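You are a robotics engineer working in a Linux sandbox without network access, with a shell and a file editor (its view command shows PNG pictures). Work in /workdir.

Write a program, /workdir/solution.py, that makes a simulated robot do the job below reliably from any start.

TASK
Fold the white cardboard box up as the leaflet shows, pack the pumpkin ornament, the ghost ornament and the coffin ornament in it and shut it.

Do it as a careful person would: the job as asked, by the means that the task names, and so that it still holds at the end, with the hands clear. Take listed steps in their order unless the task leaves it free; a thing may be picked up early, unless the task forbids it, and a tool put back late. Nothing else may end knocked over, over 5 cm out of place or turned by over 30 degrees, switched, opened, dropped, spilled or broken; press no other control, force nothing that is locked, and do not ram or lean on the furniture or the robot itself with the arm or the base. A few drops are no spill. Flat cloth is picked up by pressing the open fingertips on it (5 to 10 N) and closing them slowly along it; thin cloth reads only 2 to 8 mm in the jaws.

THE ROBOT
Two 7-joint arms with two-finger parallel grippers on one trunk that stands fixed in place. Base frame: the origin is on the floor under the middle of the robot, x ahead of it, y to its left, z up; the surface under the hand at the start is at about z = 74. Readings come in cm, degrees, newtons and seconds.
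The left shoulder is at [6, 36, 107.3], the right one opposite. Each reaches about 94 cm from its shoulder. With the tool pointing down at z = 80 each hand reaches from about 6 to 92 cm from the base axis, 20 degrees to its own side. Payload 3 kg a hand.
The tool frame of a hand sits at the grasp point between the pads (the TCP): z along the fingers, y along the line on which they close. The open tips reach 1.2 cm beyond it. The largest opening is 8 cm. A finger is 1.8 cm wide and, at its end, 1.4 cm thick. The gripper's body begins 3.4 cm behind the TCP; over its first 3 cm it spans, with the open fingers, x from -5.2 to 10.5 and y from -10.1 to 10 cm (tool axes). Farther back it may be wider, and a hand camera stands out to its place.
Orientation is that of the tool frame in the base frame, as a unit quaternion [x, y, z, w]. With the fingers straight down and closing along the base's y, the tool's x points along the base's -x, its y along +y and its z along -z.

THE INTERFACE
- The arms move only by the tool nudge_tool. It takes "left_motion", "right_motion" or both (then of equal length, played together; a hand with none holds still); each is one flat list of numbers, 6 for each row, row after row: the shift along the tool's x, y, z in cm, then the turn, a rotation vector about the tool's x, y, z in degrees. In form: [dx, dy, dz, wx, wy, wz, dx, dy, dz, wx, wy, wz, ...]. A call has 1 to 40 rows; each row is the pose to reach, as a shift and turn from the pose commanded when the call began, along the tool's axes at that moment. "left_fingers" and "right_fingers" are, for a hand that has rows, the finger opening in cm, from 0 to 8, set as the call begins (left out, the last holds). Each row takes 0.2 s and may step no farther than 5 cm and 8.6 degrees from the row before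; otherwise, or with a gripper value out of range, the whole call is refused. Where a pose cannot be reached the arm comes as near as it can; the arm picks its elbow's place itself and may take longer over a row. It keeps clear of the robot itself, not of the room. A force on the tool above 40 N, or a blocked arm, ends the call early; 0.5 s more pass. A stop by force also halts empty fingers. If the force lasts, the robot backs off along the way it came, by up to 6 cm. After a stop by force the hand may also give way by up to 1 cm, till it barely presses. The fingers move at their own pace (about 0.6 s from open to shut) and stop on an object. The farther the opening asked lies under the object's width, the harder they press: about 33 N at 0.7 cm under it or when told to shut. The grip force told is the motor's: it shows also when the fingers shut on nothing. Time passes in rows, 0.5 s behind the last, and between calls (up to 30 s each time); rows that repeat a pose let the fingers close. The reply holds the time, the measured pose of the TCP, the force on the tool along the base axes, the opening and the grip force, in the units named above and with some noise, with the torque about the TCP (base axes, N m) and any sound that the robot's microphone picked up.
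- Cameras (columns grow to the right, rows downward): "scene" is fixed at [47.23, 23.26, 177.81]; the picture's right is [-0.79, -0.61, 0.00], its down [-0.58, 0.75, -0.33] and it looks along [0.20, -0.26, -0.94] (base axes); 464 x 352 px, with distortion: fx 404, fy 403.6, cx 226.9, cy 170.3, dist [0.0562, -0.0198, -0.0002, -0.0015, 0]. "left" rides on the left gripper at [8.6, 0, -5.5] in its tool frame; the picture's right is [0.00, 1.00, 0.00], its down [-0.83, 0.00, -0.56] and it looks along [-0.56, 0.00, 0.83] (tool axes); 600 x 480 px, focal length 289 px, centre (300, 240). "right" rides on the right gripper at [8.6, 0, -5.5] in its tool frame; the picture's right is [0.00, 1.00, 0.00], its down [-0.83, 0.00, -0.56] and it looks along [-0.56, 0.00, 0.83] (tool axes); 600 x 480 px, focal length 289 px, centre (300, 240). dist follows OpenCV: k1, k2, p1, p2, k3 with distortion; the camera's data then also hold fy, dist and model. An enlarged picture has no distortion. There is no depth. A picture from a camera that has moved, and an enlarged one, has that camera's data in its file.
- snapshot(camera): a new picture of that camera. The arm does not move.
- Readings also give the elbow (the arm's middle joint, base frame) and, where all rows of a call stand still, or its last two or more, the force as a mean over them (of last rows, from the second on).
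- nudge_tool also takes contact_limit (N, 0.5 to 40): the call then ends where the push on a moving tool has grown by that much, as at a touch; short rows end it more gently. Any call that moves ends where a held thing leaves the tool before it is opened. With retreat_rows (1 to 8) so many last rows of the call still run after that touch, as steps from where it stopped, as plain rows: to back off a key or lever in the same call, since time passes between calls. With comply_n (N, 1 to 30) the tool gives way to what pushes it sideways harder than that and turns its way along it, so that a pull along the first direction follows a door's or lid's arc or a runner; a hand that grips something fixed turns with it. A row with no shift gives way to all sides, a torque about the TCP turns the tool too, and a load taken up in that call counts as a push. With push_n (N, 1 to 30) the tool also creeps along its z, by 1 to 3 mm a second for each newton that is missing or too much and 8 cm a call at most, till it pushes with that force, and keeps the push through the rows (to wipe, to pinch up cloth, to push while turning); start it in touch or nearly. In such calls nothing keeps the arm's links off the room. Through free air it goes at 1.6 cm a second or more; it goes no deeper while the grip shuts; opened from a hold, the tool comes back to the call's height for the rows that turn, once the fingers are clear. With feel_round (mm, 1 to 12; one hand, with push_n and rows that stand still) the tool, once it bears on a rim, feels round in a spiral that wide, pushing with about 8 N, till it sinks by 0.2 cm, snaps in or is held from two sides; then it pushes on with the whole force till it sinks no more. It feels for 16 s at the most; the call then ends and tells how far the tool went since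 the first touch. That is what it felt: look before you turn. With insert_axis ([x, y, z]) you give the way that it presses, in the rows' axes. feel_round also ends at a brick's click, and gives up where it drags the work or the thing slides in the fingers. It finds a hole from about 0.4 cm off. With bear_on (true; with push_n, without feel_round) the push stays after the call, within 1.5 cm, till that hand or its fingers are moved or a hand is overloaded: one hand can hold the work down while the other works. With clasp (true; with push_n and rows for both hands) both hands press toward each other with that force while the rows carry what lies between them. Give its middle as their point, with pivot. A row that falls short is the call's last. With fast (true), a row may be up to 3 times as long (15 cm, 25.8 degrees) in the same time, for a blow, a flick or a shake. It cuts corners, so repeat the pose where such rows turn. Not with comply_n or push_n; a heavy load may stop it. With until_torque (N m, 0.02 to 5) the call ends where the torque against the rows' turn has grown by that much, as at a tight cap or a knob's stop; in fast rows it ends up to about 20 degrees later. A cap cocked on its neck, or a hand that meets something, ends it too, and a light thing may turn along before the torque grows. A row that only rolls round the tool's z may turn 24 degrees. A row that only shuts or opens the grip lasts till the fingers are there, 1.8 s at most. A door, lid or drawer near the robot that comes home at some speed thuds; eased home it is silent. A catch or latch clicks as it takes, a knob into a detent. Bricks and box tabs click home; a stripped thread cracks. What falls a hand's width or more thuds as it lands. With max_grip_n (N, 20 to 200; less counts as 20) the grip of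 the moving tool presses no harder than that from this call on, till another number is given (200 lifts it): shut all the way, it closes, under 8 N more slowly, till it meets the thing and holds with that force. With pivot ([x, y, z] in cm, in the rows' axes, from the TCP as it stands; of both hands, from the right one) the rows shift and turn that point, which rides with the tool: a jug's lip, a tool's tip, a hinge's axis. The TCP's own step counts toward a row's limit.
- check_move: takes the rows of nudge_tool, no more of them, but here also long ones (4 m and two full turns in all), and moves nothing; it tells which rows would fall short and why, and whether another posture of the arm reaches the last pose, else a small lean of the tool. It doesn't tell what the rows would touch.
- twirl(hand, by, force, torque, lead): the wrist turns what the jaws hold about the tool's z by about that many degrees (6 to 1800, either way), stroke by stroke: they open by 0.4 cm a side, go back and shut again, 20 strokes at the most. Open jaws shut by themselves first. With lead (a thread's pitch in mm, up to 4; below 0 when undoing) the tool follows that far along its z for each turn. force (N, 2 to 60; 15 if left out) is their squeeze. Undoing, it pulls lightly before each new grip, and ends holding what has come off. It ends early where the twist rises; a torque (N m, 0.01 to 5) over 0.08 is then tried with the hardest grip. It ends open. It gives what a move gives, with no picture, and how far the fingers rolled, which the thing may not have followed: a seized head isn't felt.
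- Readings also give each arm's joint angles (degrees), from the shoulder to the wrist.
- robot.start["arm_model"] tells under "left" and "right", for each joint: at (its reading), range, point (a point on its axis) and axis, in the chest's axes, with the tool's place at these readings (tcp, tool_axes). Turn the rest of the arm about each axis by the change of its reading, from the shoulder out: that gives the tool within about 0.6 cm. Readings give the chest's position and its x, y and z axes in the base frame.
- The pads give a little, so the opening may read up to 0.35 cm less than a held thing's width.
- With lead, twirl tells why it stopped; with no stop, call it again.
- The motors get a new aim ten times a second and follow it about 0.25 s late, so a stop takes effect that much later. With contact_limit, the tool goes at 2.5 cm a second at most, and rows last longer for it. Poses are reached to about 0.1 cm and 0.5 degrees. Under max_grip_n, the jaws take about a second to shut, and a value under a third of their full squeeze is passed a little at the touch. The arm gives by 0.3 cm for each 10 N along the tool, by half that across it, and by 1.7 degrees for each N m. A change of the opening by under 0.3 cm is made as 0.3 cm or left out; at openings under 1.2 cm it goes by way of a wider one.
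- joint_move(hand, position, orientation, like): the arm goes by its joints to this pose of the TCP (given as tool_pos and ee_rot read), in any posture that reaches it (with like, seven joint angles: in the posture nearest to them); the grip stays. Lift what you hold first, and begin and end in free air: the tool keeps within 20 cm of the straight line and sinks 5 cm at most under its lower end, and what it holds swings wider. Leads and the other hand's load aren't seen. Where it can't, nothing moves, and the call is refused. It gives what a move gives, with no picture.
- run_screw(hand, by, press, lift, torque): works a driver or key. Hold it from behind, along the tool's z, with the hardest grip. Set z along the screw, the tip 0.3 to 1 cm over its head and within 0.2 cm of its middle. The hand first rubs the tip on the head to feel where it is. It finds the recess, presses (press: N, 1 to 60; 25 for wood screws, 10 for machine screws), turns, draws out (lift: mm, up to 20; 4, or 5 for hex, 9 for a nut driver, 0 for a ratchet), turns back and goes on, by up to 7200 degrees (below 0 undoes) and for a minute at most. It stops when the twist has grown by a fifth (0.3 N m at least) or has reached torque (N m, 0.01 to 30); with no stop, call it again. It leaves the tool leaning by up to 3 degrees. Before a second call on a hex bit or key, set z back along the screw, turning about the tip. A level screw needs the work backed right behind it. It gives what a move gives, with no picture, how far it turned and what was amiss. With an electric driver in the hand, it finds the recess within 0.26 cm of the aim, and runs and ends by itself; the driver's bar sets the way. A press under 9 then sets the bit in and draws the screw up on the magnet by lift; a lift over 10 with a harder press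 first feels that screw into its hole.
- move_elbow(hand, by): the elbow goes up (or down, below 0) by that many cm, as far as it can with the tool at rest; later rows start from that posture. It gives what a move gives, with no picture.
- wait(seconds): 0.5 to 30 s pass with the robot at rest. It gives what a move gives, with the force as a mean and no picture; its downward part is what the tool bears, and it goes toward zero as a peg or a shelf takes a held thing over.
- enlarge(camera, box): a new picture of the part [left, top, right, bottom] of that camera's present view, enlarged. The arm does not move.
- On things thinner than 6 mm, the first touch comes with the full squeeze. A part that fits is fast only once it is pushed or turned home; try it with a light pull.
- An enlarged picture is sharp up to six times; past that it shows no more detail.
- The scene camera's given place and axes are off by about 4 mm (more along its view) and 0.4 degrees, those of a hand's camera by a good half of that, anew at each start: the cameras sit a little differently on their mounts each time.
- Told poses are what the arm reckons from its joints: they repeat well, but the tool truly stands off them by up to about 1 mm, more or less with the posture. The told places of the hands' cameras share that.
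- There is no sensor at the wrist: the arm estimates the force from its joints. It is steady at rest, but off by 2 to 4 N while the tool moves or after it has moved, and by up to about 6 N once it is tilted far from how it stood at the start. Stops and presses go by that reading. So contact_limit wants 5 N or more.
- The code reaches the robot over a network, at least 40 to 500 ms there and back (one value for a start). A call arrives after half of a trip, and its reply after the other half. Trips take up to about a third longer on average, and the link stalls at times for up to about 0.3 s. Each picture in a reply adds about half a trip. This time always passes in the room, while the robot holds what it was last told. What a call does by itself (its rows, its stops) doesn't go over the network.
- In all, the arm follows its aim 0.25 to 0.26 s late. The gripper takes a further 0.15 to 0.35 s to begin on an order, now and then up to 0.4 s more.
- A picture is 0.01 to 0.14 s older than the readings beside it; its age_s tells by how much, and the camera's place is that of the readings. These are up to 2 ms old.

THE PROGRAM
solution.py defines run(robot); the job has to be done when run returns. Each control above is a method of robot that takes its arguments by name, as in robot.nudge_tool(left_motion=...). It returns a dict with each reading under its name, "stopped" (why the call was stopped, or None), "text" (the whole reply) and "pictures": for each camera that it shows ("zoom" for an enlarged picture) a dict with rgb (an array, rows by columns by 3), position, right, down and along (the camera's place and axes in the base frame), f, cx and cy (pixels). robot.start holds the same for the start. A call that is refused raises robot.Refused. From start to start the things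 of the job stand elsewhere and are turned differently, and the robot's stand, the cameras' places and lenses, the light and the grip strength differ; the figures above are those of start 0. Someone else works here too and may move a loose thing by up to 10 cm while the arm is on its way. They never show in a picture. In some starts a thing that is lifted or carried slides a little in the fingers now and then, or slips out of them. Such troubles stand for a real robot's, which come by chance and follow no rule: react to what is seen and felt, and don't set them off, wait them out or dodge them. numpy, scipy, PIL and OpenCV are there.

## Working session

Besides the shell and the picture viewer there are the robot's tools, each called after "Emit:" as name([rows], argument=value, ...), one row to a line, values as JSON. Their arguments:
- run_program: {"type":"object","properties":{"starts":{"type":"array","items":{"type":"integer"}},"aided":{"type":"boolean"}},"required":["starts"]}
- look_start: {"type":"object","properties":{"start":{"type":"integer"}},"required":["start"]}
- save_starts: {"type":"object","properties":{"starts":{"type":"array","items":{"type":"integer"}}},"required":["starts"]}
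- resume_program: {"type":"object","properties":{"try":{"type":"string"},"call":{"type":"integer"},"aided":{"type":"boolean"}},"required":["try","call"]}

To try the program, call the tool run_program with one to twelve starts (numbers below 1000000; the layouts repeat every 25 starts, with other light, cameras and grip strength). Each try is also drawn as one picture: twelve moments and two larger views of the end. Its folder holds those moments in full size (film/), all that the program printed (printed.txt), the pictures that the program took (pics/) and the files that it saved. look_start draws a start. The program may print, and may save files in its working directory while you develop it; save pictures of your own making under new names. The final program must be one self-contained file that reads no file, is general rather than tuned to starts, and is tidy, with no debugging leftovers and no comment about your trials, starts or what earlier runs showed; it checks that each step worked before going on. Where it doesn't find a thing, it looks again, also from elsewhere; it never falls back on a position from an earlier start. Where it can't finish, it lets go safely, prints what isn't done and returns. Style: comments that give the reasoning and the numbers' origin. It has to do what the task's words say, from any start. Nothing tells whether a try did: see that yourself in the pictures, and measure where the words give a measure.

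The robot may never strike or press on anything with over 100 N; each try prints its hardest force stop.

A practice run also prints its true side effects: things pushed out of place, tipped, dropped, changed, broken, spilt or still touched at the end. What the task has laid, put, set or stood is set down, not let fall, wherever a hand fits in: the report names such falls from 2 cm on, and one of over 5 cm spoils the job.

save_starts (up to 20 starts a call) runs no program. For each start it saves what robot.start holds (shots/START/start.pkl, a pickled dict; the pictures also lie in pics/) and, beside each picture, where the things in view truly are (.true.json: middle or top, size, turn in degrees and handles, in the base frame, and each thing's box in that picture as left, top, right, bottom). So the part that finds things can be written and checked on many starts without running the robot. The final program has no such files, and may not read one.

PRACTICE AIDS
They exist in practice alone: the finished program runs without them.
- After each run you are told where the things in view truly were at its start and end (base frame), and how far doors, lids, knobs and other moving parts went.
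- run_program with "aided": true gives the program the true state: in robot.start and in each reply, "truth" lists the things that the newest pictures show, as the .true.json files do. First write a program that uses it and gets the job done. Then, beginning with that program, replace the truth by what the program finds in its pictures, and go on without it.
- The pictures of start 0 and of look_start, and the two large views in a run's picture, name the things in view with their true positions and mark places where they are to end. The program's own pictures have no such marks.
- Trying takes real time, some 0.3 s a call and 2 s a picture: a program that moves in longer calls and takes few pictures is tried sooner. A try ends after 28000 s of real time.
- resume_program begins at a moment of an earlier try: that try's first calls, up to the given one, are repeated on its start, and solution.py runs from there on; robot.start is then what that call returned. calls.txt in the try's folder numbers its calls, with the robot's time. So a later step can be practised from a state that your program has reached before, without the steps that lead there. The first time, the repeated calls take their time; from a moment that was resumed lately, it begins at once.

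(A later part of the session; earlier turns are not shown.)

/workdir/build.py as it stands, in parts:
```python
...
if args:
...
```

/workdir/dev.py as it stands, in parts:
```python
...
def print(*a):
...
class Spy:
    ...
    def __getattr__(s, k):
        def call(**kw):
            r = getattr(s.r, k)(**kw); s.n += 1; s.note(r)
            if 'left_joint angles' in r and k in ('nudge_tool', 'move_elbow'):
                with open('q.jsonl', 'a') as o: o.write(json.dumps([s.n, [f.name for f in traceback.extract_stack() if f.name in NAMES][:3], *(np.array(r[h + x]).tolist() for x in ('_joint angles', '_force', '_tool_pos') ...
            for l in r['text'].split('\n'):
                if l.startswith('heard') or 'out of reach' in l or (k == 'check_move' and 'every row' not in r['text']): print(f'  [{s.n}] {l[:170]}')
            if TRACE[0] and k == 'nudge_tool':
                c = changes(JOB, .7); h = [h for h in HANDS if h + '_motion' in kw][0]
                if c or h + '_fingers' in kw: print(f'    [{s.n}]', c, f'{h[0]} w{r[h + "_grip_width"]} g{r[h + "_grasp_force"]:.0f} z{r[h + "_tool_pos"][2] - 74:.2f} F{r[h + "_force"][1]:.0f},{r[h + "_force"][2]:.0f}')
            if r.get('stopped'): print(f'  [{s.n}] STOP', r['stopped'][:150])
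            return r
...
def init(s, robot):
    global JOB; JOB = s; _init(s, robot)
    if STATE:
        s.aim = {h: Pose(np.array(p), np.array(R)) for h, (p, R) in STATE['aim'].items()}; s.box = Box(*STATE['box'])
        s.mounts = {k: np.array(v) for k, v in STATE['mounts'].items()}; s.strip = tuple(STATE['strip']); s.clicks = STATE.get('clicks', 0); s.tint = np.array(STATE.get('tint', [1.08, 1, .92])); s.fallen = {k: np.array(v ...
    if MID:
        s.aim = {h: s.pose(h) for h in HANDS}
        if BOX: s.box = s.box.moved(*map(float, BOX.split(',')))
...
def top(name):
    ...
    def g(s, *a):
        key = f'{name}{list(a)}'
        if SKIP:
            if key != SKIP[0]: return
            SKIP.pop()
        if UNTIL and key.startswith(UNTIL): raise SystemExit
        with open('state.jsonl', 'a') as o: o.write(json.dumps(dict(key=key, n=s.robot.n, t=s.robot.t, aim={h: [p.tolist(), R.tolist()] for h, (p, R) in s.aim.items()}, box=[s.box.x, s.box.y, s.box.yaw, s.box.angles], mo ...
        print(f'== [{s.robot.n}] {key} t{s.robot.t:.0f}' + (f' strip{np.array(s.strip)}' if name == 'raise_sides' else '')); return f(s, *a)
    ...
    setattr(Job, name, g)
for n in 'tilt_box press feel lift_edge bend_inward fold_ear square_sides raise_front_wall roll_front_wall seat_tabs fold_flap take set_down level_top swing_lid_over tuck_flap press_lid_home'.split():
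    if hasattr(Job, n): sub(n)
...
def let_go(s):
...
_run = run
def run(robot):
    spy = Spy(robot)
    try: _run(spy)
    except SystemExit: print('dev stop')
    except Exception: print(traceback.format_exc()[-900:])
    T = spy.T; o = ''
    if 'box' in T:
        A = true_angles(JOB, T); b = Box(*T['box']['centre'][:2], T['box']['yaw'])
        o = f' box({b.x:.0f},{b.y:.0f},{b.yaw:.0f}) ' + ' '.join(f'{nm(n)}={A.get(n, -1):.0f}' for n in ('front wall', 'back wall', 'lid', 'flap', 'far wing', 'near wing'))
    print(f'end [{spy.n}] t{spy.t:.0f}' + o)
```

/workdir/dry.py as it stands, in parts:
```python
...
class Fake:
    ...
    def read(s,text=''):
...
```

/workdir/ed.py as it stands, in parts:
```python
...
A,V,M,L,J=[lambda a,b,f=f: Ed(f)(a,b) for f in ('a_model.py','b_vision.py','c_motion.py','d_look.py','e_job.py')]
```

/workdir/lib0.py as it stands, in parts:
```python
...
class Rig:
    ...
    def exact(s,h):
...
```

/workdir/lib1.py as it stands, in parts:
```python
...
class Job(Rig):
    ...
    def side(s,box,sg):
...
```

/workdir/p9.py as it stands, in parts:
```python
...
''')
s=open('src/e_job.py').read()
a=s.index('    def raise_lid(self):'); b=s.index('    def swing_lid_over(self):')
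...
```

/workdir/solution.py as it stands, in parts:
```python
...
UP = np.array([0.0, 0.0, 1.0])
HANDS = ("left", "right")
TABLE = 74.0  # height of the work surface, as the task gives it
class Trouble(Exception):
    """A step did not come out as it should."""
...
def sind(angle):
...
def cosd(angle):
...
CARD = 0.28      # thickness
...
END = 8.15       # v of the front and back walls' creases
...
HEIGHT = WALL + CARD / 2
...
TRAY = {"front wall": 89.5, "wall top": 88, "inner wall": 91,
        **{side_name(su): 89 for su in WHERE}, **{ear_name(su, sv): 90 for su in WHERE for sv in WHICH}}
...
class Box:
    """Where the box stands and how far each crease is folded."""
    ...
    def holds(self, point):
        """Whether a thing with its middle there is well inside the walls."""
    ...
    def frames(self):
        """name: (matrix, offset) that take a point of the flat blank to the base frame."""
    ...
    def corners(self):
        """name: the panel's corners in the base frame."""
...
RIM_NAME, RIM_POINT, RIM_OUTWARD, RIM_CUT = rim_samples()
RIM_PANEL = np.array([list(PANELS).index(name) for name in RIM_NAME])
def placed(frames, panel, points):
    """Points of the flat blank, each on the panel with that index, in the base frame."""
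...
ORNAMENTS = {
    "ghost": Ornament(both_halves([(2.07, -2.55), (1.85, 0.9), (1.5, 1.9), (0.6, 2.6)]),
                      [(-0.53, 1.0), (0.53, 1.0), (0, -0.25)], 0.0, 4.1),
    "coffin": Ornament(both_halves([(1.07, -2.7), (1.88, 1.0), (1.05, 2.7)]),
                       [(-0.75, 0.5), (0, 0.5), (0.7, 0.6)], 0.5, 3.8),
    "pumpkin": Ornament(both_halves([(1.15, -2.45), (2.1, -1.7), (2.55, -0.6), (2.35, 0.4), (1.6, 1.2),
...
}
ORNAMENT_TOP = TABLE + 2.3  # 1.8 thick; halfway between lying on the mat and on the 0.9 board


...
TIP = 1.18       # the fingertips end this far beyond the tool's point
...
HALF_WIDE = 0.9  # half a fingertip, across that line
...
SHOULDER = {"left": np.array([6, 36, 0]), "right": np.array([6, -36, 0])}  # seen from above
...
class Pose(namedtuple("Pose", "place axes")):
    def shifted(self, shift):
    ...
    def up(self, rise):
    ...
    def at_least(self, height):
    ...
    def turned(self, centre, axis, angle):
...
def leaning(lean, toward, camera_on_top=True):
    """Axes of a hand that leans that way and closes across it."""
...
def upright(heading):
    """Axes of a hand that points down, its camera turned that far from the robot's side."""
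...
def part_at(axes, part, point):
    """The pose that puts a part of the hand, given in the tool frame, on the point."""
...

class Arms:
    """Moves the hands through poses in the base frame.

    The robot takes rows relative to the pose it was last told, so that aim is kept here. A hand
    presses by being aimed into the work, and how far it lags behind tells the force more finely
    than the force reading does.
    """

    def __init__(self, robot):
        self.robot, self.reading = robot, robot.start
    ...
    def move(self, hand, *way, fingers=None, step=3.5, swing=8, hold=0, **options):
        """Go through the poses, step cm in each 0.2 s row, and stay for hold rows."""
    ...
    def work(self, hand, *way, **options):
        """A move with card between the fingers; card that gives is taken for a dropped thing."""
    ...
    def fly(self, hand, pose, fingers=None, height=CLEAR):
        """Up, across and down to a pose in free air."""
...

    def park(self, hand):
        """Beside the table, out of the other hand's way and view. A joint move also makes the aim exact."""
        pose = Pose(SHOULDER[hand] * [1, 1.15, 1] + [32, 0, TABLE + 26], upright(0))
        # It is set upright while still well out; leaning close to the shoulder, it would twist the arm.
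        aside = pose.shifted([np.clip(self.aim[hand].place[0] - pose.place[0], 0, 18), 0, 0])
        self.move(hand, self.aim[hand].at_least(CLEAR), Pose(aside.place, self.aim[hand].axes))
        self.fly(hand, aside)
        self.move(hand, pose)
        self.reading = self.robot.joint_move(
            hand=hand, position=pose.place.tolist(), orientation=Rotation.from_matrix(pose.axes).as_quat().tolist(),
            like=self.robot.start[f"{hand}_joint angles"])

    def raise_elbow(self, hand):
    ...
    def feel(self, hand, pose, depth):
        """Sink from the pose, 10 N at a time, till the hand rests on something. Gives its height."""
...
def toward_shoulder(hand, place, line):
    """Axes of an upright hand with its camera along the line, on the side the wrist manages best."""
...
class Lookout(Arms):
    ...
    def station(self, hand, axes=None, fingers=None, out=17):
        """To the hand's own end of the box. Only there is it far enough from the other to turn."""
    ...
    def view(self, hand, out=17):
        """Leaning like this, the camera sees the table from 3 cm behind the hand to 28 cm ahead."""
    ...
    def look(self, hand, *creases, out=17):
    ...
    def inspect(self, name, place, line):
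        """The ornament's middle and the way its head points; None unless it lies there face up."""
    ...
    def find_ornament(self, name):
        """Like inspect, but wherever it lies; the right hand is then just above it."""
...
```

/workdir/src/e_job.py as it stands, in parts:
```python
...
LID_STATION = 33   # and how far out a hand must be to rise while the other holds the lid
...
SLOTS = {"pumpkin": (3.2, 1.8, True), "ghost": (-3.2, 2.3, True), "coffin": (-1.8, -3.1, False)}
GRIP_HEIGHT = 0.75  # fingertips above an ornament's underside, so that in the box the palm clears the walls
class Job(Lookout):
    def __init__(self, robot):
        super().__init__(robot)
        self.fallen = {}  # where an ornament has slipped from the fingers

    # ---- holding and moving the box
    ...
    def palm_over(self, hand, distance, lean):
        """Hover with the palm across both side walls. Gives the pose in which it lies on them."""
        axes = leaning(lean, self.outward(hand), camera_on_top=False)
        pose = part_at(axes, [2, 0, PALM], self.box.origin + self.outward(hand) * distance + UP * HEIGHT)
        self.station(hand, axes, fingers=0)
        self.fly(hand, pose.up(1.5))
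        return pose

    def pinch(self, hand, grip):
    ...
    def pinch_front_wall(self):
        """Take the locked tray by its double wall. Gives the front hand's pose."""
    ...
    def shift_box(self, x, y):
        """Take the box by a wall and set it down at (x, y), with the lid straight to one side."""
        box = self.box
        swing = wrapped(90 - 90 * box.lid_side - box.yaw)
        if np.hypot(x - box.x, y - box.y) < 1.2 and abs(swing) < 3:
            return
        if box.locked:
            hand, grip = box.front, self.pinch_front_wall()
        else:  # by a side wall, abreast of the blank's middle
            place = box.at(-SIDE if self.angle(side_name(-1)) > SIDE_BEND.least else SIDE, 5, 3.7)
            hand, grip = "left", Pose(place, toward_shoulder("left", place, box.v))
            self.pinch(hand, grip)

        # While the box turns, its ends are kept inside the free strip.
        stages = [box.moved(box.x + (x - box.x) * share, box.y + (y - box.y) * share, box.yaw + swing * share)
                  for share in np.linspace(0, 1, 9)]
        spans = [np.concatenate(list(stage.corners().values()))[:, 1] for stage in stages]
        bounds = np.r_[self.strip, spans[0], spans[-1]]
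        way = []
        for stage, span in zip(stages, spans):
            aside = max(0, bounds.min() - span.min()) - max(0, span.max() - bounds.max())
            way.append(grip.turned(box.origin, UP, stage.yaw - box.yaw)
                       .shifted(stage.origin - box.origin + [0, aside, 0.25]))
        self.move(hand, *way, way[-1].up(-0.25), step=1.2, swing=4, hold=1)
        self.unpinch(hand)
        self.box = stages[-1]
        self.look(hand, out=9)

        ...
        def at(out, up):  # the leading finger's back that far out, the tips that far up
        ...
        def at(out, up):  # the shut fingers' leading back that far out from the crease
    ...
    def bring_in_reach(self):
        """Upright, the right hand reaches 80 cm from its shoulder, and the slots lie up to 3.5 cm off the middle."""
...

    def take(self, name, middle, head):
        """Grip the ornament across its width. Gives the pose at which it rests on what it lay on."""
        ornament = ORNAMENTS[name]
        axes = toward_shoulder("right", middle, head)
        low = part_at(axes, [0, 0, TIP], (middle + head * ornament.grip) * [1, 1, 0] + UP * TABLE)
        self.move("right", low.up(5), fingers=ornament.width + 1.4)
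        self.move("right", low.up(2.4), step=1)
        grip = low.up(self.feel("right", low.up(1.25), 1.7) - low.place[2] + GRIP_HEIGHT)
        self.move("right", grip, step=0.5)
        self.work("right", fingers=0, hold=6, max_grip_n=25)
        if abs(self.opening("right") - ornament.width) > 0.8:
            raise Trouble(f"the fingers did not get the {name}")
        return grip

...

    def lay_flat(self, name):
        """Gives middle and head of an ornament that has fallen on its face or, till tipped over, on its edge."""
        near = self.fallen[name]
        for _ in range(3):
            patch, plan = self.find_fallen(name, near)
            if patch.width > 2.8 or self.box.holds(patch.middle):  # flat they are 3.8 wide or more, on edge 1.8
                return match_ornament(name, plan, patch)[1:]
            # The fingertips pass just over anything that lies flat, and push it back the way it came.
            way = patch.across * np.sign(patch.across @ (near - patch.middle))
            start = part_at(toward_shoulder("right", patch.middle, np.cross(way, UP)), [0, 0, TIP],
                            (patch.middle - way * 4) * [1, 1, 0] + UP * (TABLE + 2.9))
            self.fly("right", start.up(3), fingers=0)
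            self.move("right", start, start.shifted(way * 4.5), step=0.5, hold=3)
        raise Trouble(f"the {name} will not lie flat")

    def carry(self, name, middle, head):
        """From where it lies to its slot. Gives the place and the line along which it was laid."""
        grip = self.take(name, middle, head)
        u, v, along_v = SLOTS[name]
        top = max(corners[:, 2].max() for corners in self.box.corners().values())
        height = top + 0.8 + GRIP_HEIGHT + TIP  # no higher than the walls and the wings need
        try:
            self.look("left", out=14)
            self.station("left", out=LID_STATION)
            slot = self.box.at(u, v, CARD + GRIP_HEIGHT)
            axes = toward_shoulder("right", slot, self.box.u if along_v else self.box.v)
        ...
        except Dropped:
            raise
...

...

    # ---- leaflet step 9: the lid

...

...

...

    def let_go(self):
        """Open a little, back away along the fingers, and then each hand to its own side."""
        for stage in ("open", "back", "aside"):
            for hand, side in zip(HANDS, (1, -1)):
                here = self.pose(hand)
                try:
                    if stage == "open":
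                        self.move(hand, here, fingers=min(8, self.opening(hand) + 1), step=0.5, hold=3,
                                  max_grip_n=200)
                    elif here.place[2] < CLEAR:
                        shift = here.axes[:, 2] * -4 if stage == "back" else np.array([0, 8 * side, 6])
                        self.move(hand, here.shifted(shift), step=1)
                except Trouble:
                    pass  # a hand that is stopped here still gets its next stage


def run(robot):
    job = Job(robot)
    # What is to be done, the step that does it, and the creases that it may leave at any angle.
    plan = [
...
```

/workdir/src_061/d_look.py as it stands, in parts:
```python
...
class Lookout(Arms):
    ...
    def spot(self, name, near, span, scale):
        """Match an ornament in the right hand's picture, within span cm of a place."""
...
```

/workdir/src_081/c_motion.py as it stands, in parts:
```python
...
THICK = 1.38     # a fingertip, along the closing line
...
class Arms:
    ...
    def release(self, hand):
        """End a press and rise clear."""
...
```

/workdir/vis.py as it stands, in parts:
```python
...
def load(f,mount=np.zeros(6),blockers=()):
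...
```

```bash
cd /workdir && python3 - <<'E'
from ed import *
M('''class Arms:
    """Moves''','''def reckon(model, joints):
    """The tool's pose in the chest's frame, by the robot's model of that arm."""
    pose = Pose(np.array(model["tcp"]), np.array(model["tool_axes"]).T)
    for joint in reversed(range(len(joints))):
        pose = pose.turned(np.array(model["point"][joint]), model["axis"][joint], joints[joint] - model["at"][joint])
    return pose


class Arms:
    """Moves''')
M('''    def park(self, hand):
        """Beside the table, out of the other hand's way and view. A joint move also makes the aim exact."""
''','''    def set_posture(self, hand, roll):
        """Keep the pose, in free air, with the upper arm rolled outward by that much. The aim is then exact.

        Left to itself an elbow drifts inward, till the forearms meet when the hands work side by side.
        """
        model, (place, axes) = self.robot.start["arm_model"][hand], self.aim[hand]
        chest, chest_axes = self.robot.start["chest position"], np.array(self.robot.start["chest axes"])

        def misses(joints):  # about 20 cm from the wrist to the tool's point weigh a turn against a shift
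            pose = reckon(model, joints)
            return np.r_[pose.place - chest_axes @ (place - chest), 20 * (pose.axes - chest_axes @ axes).ravel(),
                         (joints[2] - roll) / 10]

        like = least_squares(misses, model["at"], bounds=np.transpose(model["range"])).x
        self.reading = self.robot.joint_move(hand=hand, position=place.tolist(), like=like.tolist(),
                                             orientation=Rotation.from_matrix(axes).as_quat().tolist())

    def park(self, hand):
        """Beside the table, out of the other hand's way and view."""
''')
M('''        self.reading = self.robot.joint_move(
            hand=hand, position=pose.place.tolist(), orientation=Rotation.from_matrix(pose.axes).as_quat().tolist(),
            like=self.robot.start[f"{hand}_joint angles"])
''','''        self.set_posture(hand, 10)
''')
J('''        self.station(hand, axes, fingers=0)
        self.fly(hand, pose.up(1.5))
''','''        self.station(hand, axes, fingers=0)
        self.set_posture(hand, 45)  # by the arms' model, this leaves 4 cm or more between the wrists
        self.fly(hand, pose.up(1.5))
''')
J('''        if box.locked:
            hand, grip = box.front, self.pinch_front_wall()
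''','''        front_room = box.y - self.strip[0] if box.lid_side > 0 else self.strip[1] - box.y
        if box.locked and front_room > END + 2:  # with less, the outer finger would land on what lies beside the mat
            hand, grip = box.front, self.pinch_front_wall()
''')
s=open('src/e_job.py').read()
a=s.index('    def let_go(self):'); b=s.index('def run(robot):')
J(s[a:b],'''    def let_go(self):
        """Each hand opens a little, backs away along its fingers and goes to its own side.

        The front one is last: let go while the other still bends the lid, the box would spring away.
        """
        for hand in (self.box.back, self.box.front) if self.box else HANDS:
            start = self.pose(hand)
            shifts = [np.zeros(3)]
            if start.place[2] < TABLE + 25:  # the height of the upright lid
                shifts += [start.axes[:, 2] * -4, np.sign(SHOULDER[hand]) * [0, 8, 0] + UP * 6]
            opening = min(8, self.opening(hand) + 1)
            for shift in shifts:
                try:
                    self.move(hand, self.pose(hand).shifted(shift), fingers=opening, step=1, hold=3, max_grip_n=200)
                except Trouble:
                    pass  # a hand that is stopped here still gets its next shift


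''')
s=open('src/e_job.py').read()
a=s.index('    def take(self, name, middle, head):'); b=s.index('    def lay_flat(self, name):')
J(s[a:b],'''    def take(self, name, place, line, least, most):
        """Grip across the line, where it is least to most wide. Gives the pose at which it rests on what it lay on."""
        low = part_at(toward_shoulder("right", place, line), [0, 0, TIP], place * [1, 1, 0] + UP * TABLE)
        self.move("right", low.up(HEIGHT + 2), fingers=most + 0.6)
        self.move("right", low.up(2.4), step=1)
        grip = low.up(self.feel("right", low.up(1.25), 1.7) - low.place[2] + GRIP_HEIGHT)
        self.move("right", grip, step=0.5)
        self.work("right", fingers=0, hold=6, max_grip_n=25)
        if not least < self.opening("right") < most:
            raise Trouble(f"the fingers did not get the {name}")
        return grip

    def carrying_height(self):
        """Of the tool's point: no higher than the walls and the wings need."""
        return max(corners[:, 2].max() for corners in self.box.corners().values()) + 0.8 + GRIP_HEIGHT + TIP

    def set_down(self, pose):
        """By touch, since it may have slid in the fingers and a fallen one may lie underneath."""
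        self.move("right", pose.up(2.6), step=1)
        self.feel("right", pose.up(2.3 if self.fallen else 0.6), 2.9 if self.fallen else 1.2)
        self.move("right", Pose(self.pose("right").place, pose.axes), step=0.3)
        self.move("right", fingers=self.opening("right") + 0.9, hold=4, max_grip_n=200)
        self.move("right", pose.up(6), step=1.2)

    def finger_room(self, place, line, opening):
        """How far the fingers, about to close across the line, stay from the panels that stand."""
        standing = [name for name, corners in self.box.corners().items() if corners[:, 2].max() > TABLE + 1.5]
        rim = placed(self.box.frames(), RIM_PANEL, RIM_POINT)[np.isin(RIM_NAME, standing)] - place
        return np.maximum(np.abs(rim @ np.cross(line, UP)) - opening / 2 - 2.5, np.abs(rim @ line) - HALF_WIDE).min()

    def put_back(self, name, middle):
        """Take an ornament that lies against a panel whichever way the fingers fit, and return it to the board."""
        line = max((np.array([cosd(angle), sind(angle), 0]) for angle in range(0, 180, 10)),
                   key=lambda line: self.finger_room(middle, line, 7))
        grip = self.take(name, middle, line, 3, 6.4)  # they measure 3.8 to 5.5, whichever way
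        end = part_at(grip.axes, [0, 0, TIP], self.homes[name] * [1, 1, 0] + UP * (TABLE + BOARD + GRIP_HEIGHT))
        self.move("right", grip.at_least(self.carrying_height()), step=1.2)
        self.move("right", end.at_least(self.carrying_height()), step=2.5)
        self.set_down(end)
        self.fallen[name] = self.homes[name]

''')
s=open('src/e_job.py').read()
a=s.index('    def carry(self, name, middle, head):'); b=s.index('    # ---- leaflet step 9')
J(s[a:b],'''    def spot(self, name):
        """The ornament's middle, the way its head points and whether it lies face up."""
        face_up = self.find_ornament(name)
        if not face_up and name not in self.fallen:
            raise Trouble(f"the {name} is nowhere to be seen")
        return *(face_up or self.lay_flat(name)), bool(face_up)

    def carry(self, name, middle, head):
        """From where it lies to its slot. Gives the place and the line along which it was laid."""
        ornament, (u, v, along_v) = ORNAMENTS[name], SLOTS[name]
        grip = self.take(name, middle + head * ornament.grip, head, ornament.width - 0.8, ornament.width + 0.8)
        height = self.carrying_height()
        try:
            self.look("left", out=14)
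            self.station("left", out=LID_STATION)
            slot = self.box.at(u, v, CARD + GRIP_HEIGHT)
            axes = toward_shoulder("right", slot, self.box.u if along_v else self.box.v)
            end = part_at(axes, [(middle - grip.place) @ grip.axes[:, 0], 0, TIP], slot)
            self.move("right", grip.at_least(height), step=1.2)
            self.move("right", end.at_least(height), step=2.5, swing=6)
        except Dropped:
            raise
        except Trouble:  # it is put back, not dropped, before the next attempt
            self.move("right", grip.at_least(height), step=2.5)
            self.set_down(grip)
            raise
        self.set_down(end)
        return slot + UP, axes[:, 0]

    def pack(self, name):
        self.bring_in_reach()
        middle, head, face_up = self.spot(name)
        if self.box.holds(middle):
            return
        strayed = np.linalg.norm(middle - self.homes.setdefault(name, middle)) > 3
        try:
            if strayed and self.finger_room(middle, head, ORNAMENTS[name].width + 1.4) < 0.3:
                self.put_back(name, middle)
                middle, head, face_up = self.spot(name)
            place, line = self.carry(name, middle, head)
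        except Dropped:
            self.fallen[name] = self.pose("right").place * [1, 1, 0] + UP * ORNAMENT_TOP
            raise
        # One that is face down can't be told from the card so well; it was felt down to the floor, though.
        found = self.inspect(name, place, line) if face_up else (place,)
        if not found or not self.box.holds(found[0]):
            raise Trouble(f"the {name} does not lie in the box")

''')
J('''        self.fallen = {}  # where an ornament has slipped from the fingers
''','''        self.homes = {}   # where each ornament was first seen
        self.fallen = {}  # where an ornament has slipped from the fingers
''')
V('''ORNAMENT_TOP = TABLE + 2.3  # 1.8 thick; halfway between lying on the mat and on the 0.9 board
''','''BOARD = 0.9  # thickness of the board that they lie on, by touch
ORNAMENT_TOP = TABLE + 2.3  # 1.8 thick; halfway between lying on the mat and on the board
''')
# dev harness
d=open('dev.py').read()
d=d.replace("s.fallen = {k: np.array(v) for k, v in STATE.get('fallen', {}).items()}","s.fallen = {k: np.array(v) for k, v in STATE.get('fallen', {}).items()}; s.homes = {k: np.array(v) for k, v in STATE.get('homes', {}).items()}")
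d=d.replace("fallen={k: v.tolist() for k, v in s.fallen.items()})","fallen={k: v.tolist() for k, v in s.fallen.items()}, homes={k: v.tolist() for k, v in s.homes.items()})")
d=d.replace("k in ('nudge_tool', 'move_elbow')","k in ('nudge_tool', 'move_elbow', 'joint_move')")
d=d.replace("fold_flap take set_down","fold_flap put_back take set_down")
open('dev.py','w').write(d)
E
python3 build.py final && python3 lint.py && python3 - <<'E'
import pickle,time,numpy as np
exec(open('/workdir/solution.py').read())
np.set_printoptions(precision=1,suppress=True,linewidth=200)
for k in (0,5,17,20):
    S=pickle.load(open(f'/workdir/shots/{k}/start.pkl','rb'))
    class R:
        start=S
        def joint_move(s,**kw): print(np.array(kw['like']),end=' '); return S
    j=Job(R())
    for h,sg in zip(HANDS,(1,-1)):
        t=time.time()
        j.aim[h]=Pose(SHOULDER[h]*[1,1.15,1]+[32,0,100],upright(0)); j.set_posture(h,10)
        for y in (38,3,-7):
            j.aim[h]=Pose(np.array([61,y*sg,94.5]),leaning(28,np.array([0,sg,0.]),False)); j.set_posture(h,45)
        print(round(time.time()-t,1))
b=Box(63.6,9.2,-179,{**TRAY,'flap':60,'far wing':96,'near wing':96}); j.box=b
m=np.array([60.4,-17.1,76.3])
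print([(a,round(j.finger_room(m,np.array([cosd(a),sind(a),0]),7),1)) for a in range(0,180,10)])
E
tail -1 runs/083_start292/state.jsonl | cut -c1-80; tail -1 runs/083_start292/state.jsonl | grep -o '"fallen.*'
```

```text
1793
[-18.9 -36.1  10.  163.5   7.4  52.4 -15.3] [ -52.4   17.7   45.   123.2   20.1   50.2 -112.1] [-15.3  27.6  45.  116.2  11.8  32.1 -75.2] [ -5.4  37.   45.  105.2  -2.2  31.8 -58.4] 0.0
[-18.9 -36.1  10.  163.5   7.4  52.4 -15.3] [ -52.4   17.7   45.   123.2   20.1   50.1 -112.1] [-15.3  27.5  45.  116.2  11.9  32.  -75.2] [ -5.4  37.   45.  105.3  -2.2  31.8 -58.4] 0.0
[-18.9 -36.1  10.  163.5   7.4  52.5 -15.3] [ -52.4   17.6   45.   123.2   20.1   50.2 -112.1] [-15.3  27.5  45.  116.2  11.9  32.1 -75.2] [ -5.4  37.   45.  105.2  -2.2  31.8 -58.4] 0.0
[-18.9 -36.1  10.  163.4   7.4  52.5 -15.3] [ -52.4   17.6   45.   123.2   20.1   50.2 -112.1] [-15.3  27.5  45.  116.2  11.9  32.1 -75.2] [ -5.4  37.   45.  105.3  -2.2  31.8 -58.4] 0.0
[-18.9 -36.1  10.  163.4   7.4  52.5 -15.3] [ -52.4   17.6   45.   123.2   20.1   50.2 -112.1] [-15.2  27.5  45.  116.2  11.9  32.1 -75.2] [ -5.4  37.   45.  105.3  -2.2  31.8 -58.4] 0.0
[-18.9 -36.1  10.  163.5   7.4  52.5 -15.3] [ -52.4   17.6   45.   123.2   20.1   50.2 -112.1] [-15.3  27.5  45.  116.2  11.9  32.1 -75.2] [ -5.4  37.   45.  105.2  -2.2  31.8 -58.4] 0.0
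[-18.9 -36.1  10.  163.5   7.4  52.5 -15.3] [ -52.4   17.6   45.   123.2   20.1   50.2 -112.1] [-15.3  27.5  45.  116.2  12.   32.1 -75.2] [ -5.4  37.   45.  105.3  -2.2  31.8 -58.4] 0.0
[-18.9 -36.1  10.  163.5   7.4  52.5 -15.3] [ -52.4   17.6   45.   123.2   20.1   50.2 -112.1] [-15.2  27.5  45.  116.2  11.9  32.  -75.2] [ -5.4  37.   45.  105.3  -2.2  31.8 -58.4] 0.0
[(0, np.float64(-0.8)), (10, np.float64(-0.9)), (20, np.float64(-0.7)), (30, np.float64(-0.8)), (40, np.float64(-0.8)), (50, np.float64(-0.9)), (60, np.float64(-0.9)), (70, np.float64(-0.9)), (80, np.float64(-0.9)), (90, np.float64(-0.9)), (100, np.float64(-0.9)), (110, np.float64(-0.8)), (120, np.float64(-0.2)), (130, np.float64(-0.9)), (140, np.float64(-0.8)), (150, np.float64(-0.9)), (160, np.float64(-0.8)), (170, np.float64(-0.9))]
{"key": "pack['coffin']", "n": 583, "t": 1120.6, "aim": {"left": [[38.0, 41.4, 1
"fallen": {"coffin": [61.31, -12.69, 76.3]}}
```

```bash
cd /workdir && python3 - <<'E'
from ed import *
old=open('src_081/e_job.py').read(); s=open('src/e_job.py').read()
A0,B0='    def take(self','    # ---- leaflet step 9'
J(s[s.index(A0):s.index(B0)], old[old.index(A0):old.index(B0)])
J('''        self.homes = {}   # where each ornament was first seen
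''','')
V('''BOARD = 0.9  # thickness of the board that they lie on, by touch
ORNAMENT_TOP = TABLE + 2.3  # 1.8 thick; halfway between lying on the mat and on the board
''','''ORNAMENT_TOP = TABLE + 2.3  # 1.8 thick; halfway between lying on the mat and on the 0.9 board
''')
J('''        self.move("right", low.up(5), fingers=ornament.width + 1.4)
''','''        self.move("right", low.up(HEIGHT + 2), fingers=ornament.width + 1.4)
''')
J('''    def carry(self, name, middle, head):
''','''    def finger_room(self, name, middle, head):
        """How far the fingertips, on their way down to that ornament, stay from the panels that stand."""
        ornament = ORNAMENTS[name]
        standing = [panel for panel, corners in self.box.corners().items() if corners[:, 2].max() > TABLE + 1.5]
        rim = placed(self.box.frames(), RIM_PANEL, RIM_POINT)[np.isin(RIM_NAME, standing)] - middle
        return np.maximum(np.abs(rim @ np.cross(head, UP)) - ornament.width / 2 - 0.7 - THICK,
                          np.abs(rim @ head - ornament.grip) - HALF_WIDE).min()

    def slide_clear(self, name, middle, head):
        """With the shut fingers on its top, draw an ornament to the nearest place that leaves them room."""
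        shifts = sorted((np.array([x, y, 0]) for x in range(-6, 7) for y in range(-6, 7)), key=np.linalg.norm)
        shift = max(shifts, key=lambda shift: min(1.5, self.finger_room(name, middle + shift, head)))
        top = part_at(toward_shoulder("right", middle, head), [0, 0, TIP], middle * [1, 1, 0] + UP * (TABLE + 1.8))
        self.fly("right", top.up(2.4), fingers=0)
        self.feel("right", top.up(1.25), 1.7)
        self.move("right", self.aim["right"].shifted(shift), step=0.4, hold=1)
        self.release("right")
        self.fallen[name] = middle + shift

    def spot(self, name):
        """The ornament's middle, the way its head points and whether it lies face up, with room to take it."""
        for _ in range(4):
            face_up = self.find_ornament(name)
            if not face_up and name not in self.fallen:
                raise Trouble(f"the {name} is nowhere to be seen")
            middle, head = face_up or self.lay_flat(name)
            if name not in self.fallen or self.box.holds(middle) or self.finger_room(name, middle, head) > 0.5:
                return middle, head, bool(face_up)
            self.slide_clear(name, middle, head)
            self.look("left", out=14)  # the box may have come along
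            self.station("left", out=LID_STATION)
        raise Trouble(f"the {name} lies too close to the box")

    def carry(self, name, middle, head):
''')
J('''        face_up = self.find_ornament(name)
        if not face_up and name not in self.fallen:
            raise Trouble(f"the {name} is nowhere to be seen")
        middle, head = face_up or self.lay_flat(name)
        if self.box.holds(middle):
''','''        middle, head, face_up = self.spot(name)
        if self.box.holds(middle):
''')
d=open('dev.py').read()
d=d.replace("; s.homes = {k: np.array(v) for k, v in STATE.get('homes', {}).items()}","").replace(", homes={k: v.tolist() for k, v in s.homes.items()}","").replace("put_back","slide_clear")
open('dev.py','w').write(d)
E
python3 build.py final && python3 lint.py && python3 build.py 083_start292 583 MAXFAIL=2
```

```text
1795
resume 083_start292 call 583 pack['coffin'] t 1120.6 ['583 1120.6 s joint_move']
```

```bash
cd /workdir && ls && cat build.py
```

```text
build.py
check.py
clr.py
dev.py
dry.py
e1.py
e10.py
e11.py
e12.py
e13.py
e14.py
e15.py
e16.py
e17.py
e18.py
e19.py
e2.py
e20.py
e21.py
e22.py
e23.py
e24.py
e25.py
e25_ok.py
e3.py
e4.py
e5.py
e6.py
e7.py
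e8.py
e9.py
ed.py
final_082.py
geo.py
last.sh
lib0.py
lib1.py
lib2.py
lib3.py
lint.py
lk.py
log.txt
mk.py
mont.py
o1.py
o2.py
o3.py
old_vision.py
ortho.py
p1.py
p2.py
p3.py
p4.py
p5.py
p6.py
p7.py
p8.py
p9.py
pics
qq.py
rep.py
runs
shots
solution.py
src
src_055
src_058
src_061
src_064
src_067
src_081
start0
t1.py
t10.py
t11.py
t12.py
t13.py
t14.py
t15.py
t16.py
t17.py
t18.py
t19.py
t2.py
t20.py
t21.out
t21.py
t22.py
t23.py
t24.py
t25.py
t26.py
t27.py
t28.py
t29.py
t3.py
t30.py
t31.py
t32.py
t33.py
t4.py
t5.py
t6.py
t7.py
t8.py
t9.py
v
vis.py
x1.py
x2.py
x3.py
x4.py
x5.py
x6.py
"""build.py final | build.py [try key] [HELP=1] [UNTIL=key] [MAXFAIL=n] [VERBOSE=0]"""
import sys,glob,json
src=''.join(open(f).read() for f in sorted(glob.glob('/workdir/src/*.py')))
args=[a for a in sys.argv[1:] if '=' not in a]; opt=dict(HELP=0,UNTIL=None,MAXFAIL=3,VERBOSE=1,TRACED='',STATE=None,N0=0,MID='',KEY='',BOX='')
for a in sys.argv[1:]:
    if '=' in a: k,v=a.split('=',1); opt[k]=int(v) if v.isdigit() else v
if args==['final']: open('/workdir/solution.py','w').write(src); sys.exit()
if args:
    d=glob.glob(f'/workdir/runs/{args[0]}*')[0]; S=[json.loads(l) for l in open(d+'/state.jsonl')]
    S=[s for s in S if s['key'].startswith(args[1]) or str(s['n'])==args[1]][0]; opt['STATE']=S; opt['N0']=opt['N0'] or S['n']
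    print('resume',d.split('/')[-1],'call',S['n'],S['key'],'t',S['t'],[l.strip() for l in open(d+'/calls.txt') if l.split()[0]==str(S['n'])])
open('/workdir/solution.py','w').write(src+'\n'+''.join(f'{k} = {v!r}\n' for k,v in opt.items())+open('/workdir/dev.py').read())
```

Emit:
resume_program(try="083_start292", call=583, aided=true)

```text
start 292: the program ran to its end; ended at 1423 s after 174 calls; force stops 0; side effects: none; picture: runs/086_start292/film.png
truly, at the start (base frame, cm): white cardboard box middle [64.8, 13.9, 74.1], turned -149.0 degrees; pumpkin ornament middle [78.5, -32.6, 75.8], turned 77.0 degrees; white cardboard box inside top [64.9, 13.7, 74.3], turned -149.0 degrees; ghost ornament middle [70.1, -30.7, 75.8], turned 77.0 degrees; coffin ornament middle [61.6, -28.7, 75.8], turned 77.0 degrees; ornament board middle [70.1, -30.7, 74.4], turned 77.0 degrees; white cardboard box front wall middle [59.2, 22.9, 74.1], turned to -0.0 degrees (shut 90.0, open 0.0); white cardboard box right lid wing middle [68.0, -8.8, 74.1], turned to 0.0 degrees (shut 90.0, open 0.0); white cardboard box wall top middle [57.8, 25.3, 74.1], turned to -0.0 degrees (shut 90.0, open 0.0); white cardboard box left front ear middle [67.8, 28.3, 74.1], turned to -0.0 degrees (shut 90.0, open 0.0); white cardboard box left side middle [73.4, 19.2, 74.1], turned to -0.0 degrees (shut 90.0, open 0.0); white cardboard box inner wall middle [56.3, 27.7, 74.1], turned to 0.0 degrees (shut 90.0, open 0.0); white cardboard box right front ear middle [50.5, 17.8, 74.1], turned to -0.0 degrees (shut 90.0, open 0.0); white cardboard box right side middle [56.1, 8.6, 74.1], turned to -0.0 degrees (shut 90.0, open 0.0); white cardboard box right back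 ear middle [61.7, -0.4, 74.1], turned to 0.0 degrees (shut 90.0, open 0.0); pumpkin lid middle [78.6, -46.5, 77.7], turned -90.0 degrees
truly, at the end (base frame, cm): white cardboard box middle [63.6, 9.2, 74.1], turned -179.0 degrees; pumpkin ornament middle [66.5, 6.9, 75.2], turned 93.0 degrees; white cardboard box inside top [63.6, 9.1, 74.3], turned -179.0 degrees; ghost ornament middle [60.2, 6.3, 75.2], turned 89.0 degrees; coffin ornament middle [61.8, 12.5, 75.2], turned 177.0 degrees; folded orange t-shirt middle [70.6, 44.6, 77.1], turned -89.0 degrees; white cardboard box wall top middle [63.5, 17.1, 79.1], turned to 89.7 degrees (shut 90.0, open 0.0); folded orange t-shirt middle [71.6, 45.0, 75.0], turned -91.0 degrees; white cardboard box front wall middle [63.5, 17.4, 76.6], turned to 89.5 degrees (shut 90.0, open 0.0); ornament board middle [70.1, -30.7, 74.4], turned 77.0 degrees; white cardboard box inner wall middle [63.5, 16.8, 76.6], turned to 90.8 degrees (shut 90.0, open 0.0); white cardboard box right side middle [55.9, 9.1, 76.6], turned to 89.6 degrees (shut 90.0, open 0.0); white cardboard box right lid wing middle [56.5, 8.7, 76.8], turned to 94.7 degrees (shut 90.0, open 0.0)
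truly, parts that move: white cardboard box front wall turns from 90 (shut) to 0 (open) degrees: -0 at the start, -0 to 90.6 on the way, 89.5 at the end; white cardboard box right lid wing turns from 90 (shut) to 0 (open) degrees: 0 at the start, 0 to 162.4 on the way, 94.7 at the end; white cardboard box wall top turns from 90 (shut) to 0 (open) degrees: -0 at the start, -0 to 89.7 on the way, 89.7 at the end; white cardboard box left front ear turns from 90 (shut) to 0 (open) degrees: -0 at the start, -9 to 156.6 on the way, 89.6 at the end; white cardboard box left side turns from 90 (shut) to 0 (open) degrees: -0 at the start, -0 to 140.6 on the way, 89.6 at the end; white cardboard box inner wall turns from 90 (shut) to 0 (open) degrees: 0 at the start, 0 to 110.7 on the way, 90.8 at the end; white cardboard box right front ear turns from 90 (shut) to 0 (open) degrees: -0 at the start, -13.4 to 158.6 on the way, 89.6 at the end; white cardboard box right side turns from 90 (shut) to 0 (open) degrees: -0 at the start, -0 to 142.6 on the way, 89.6 at the end
```

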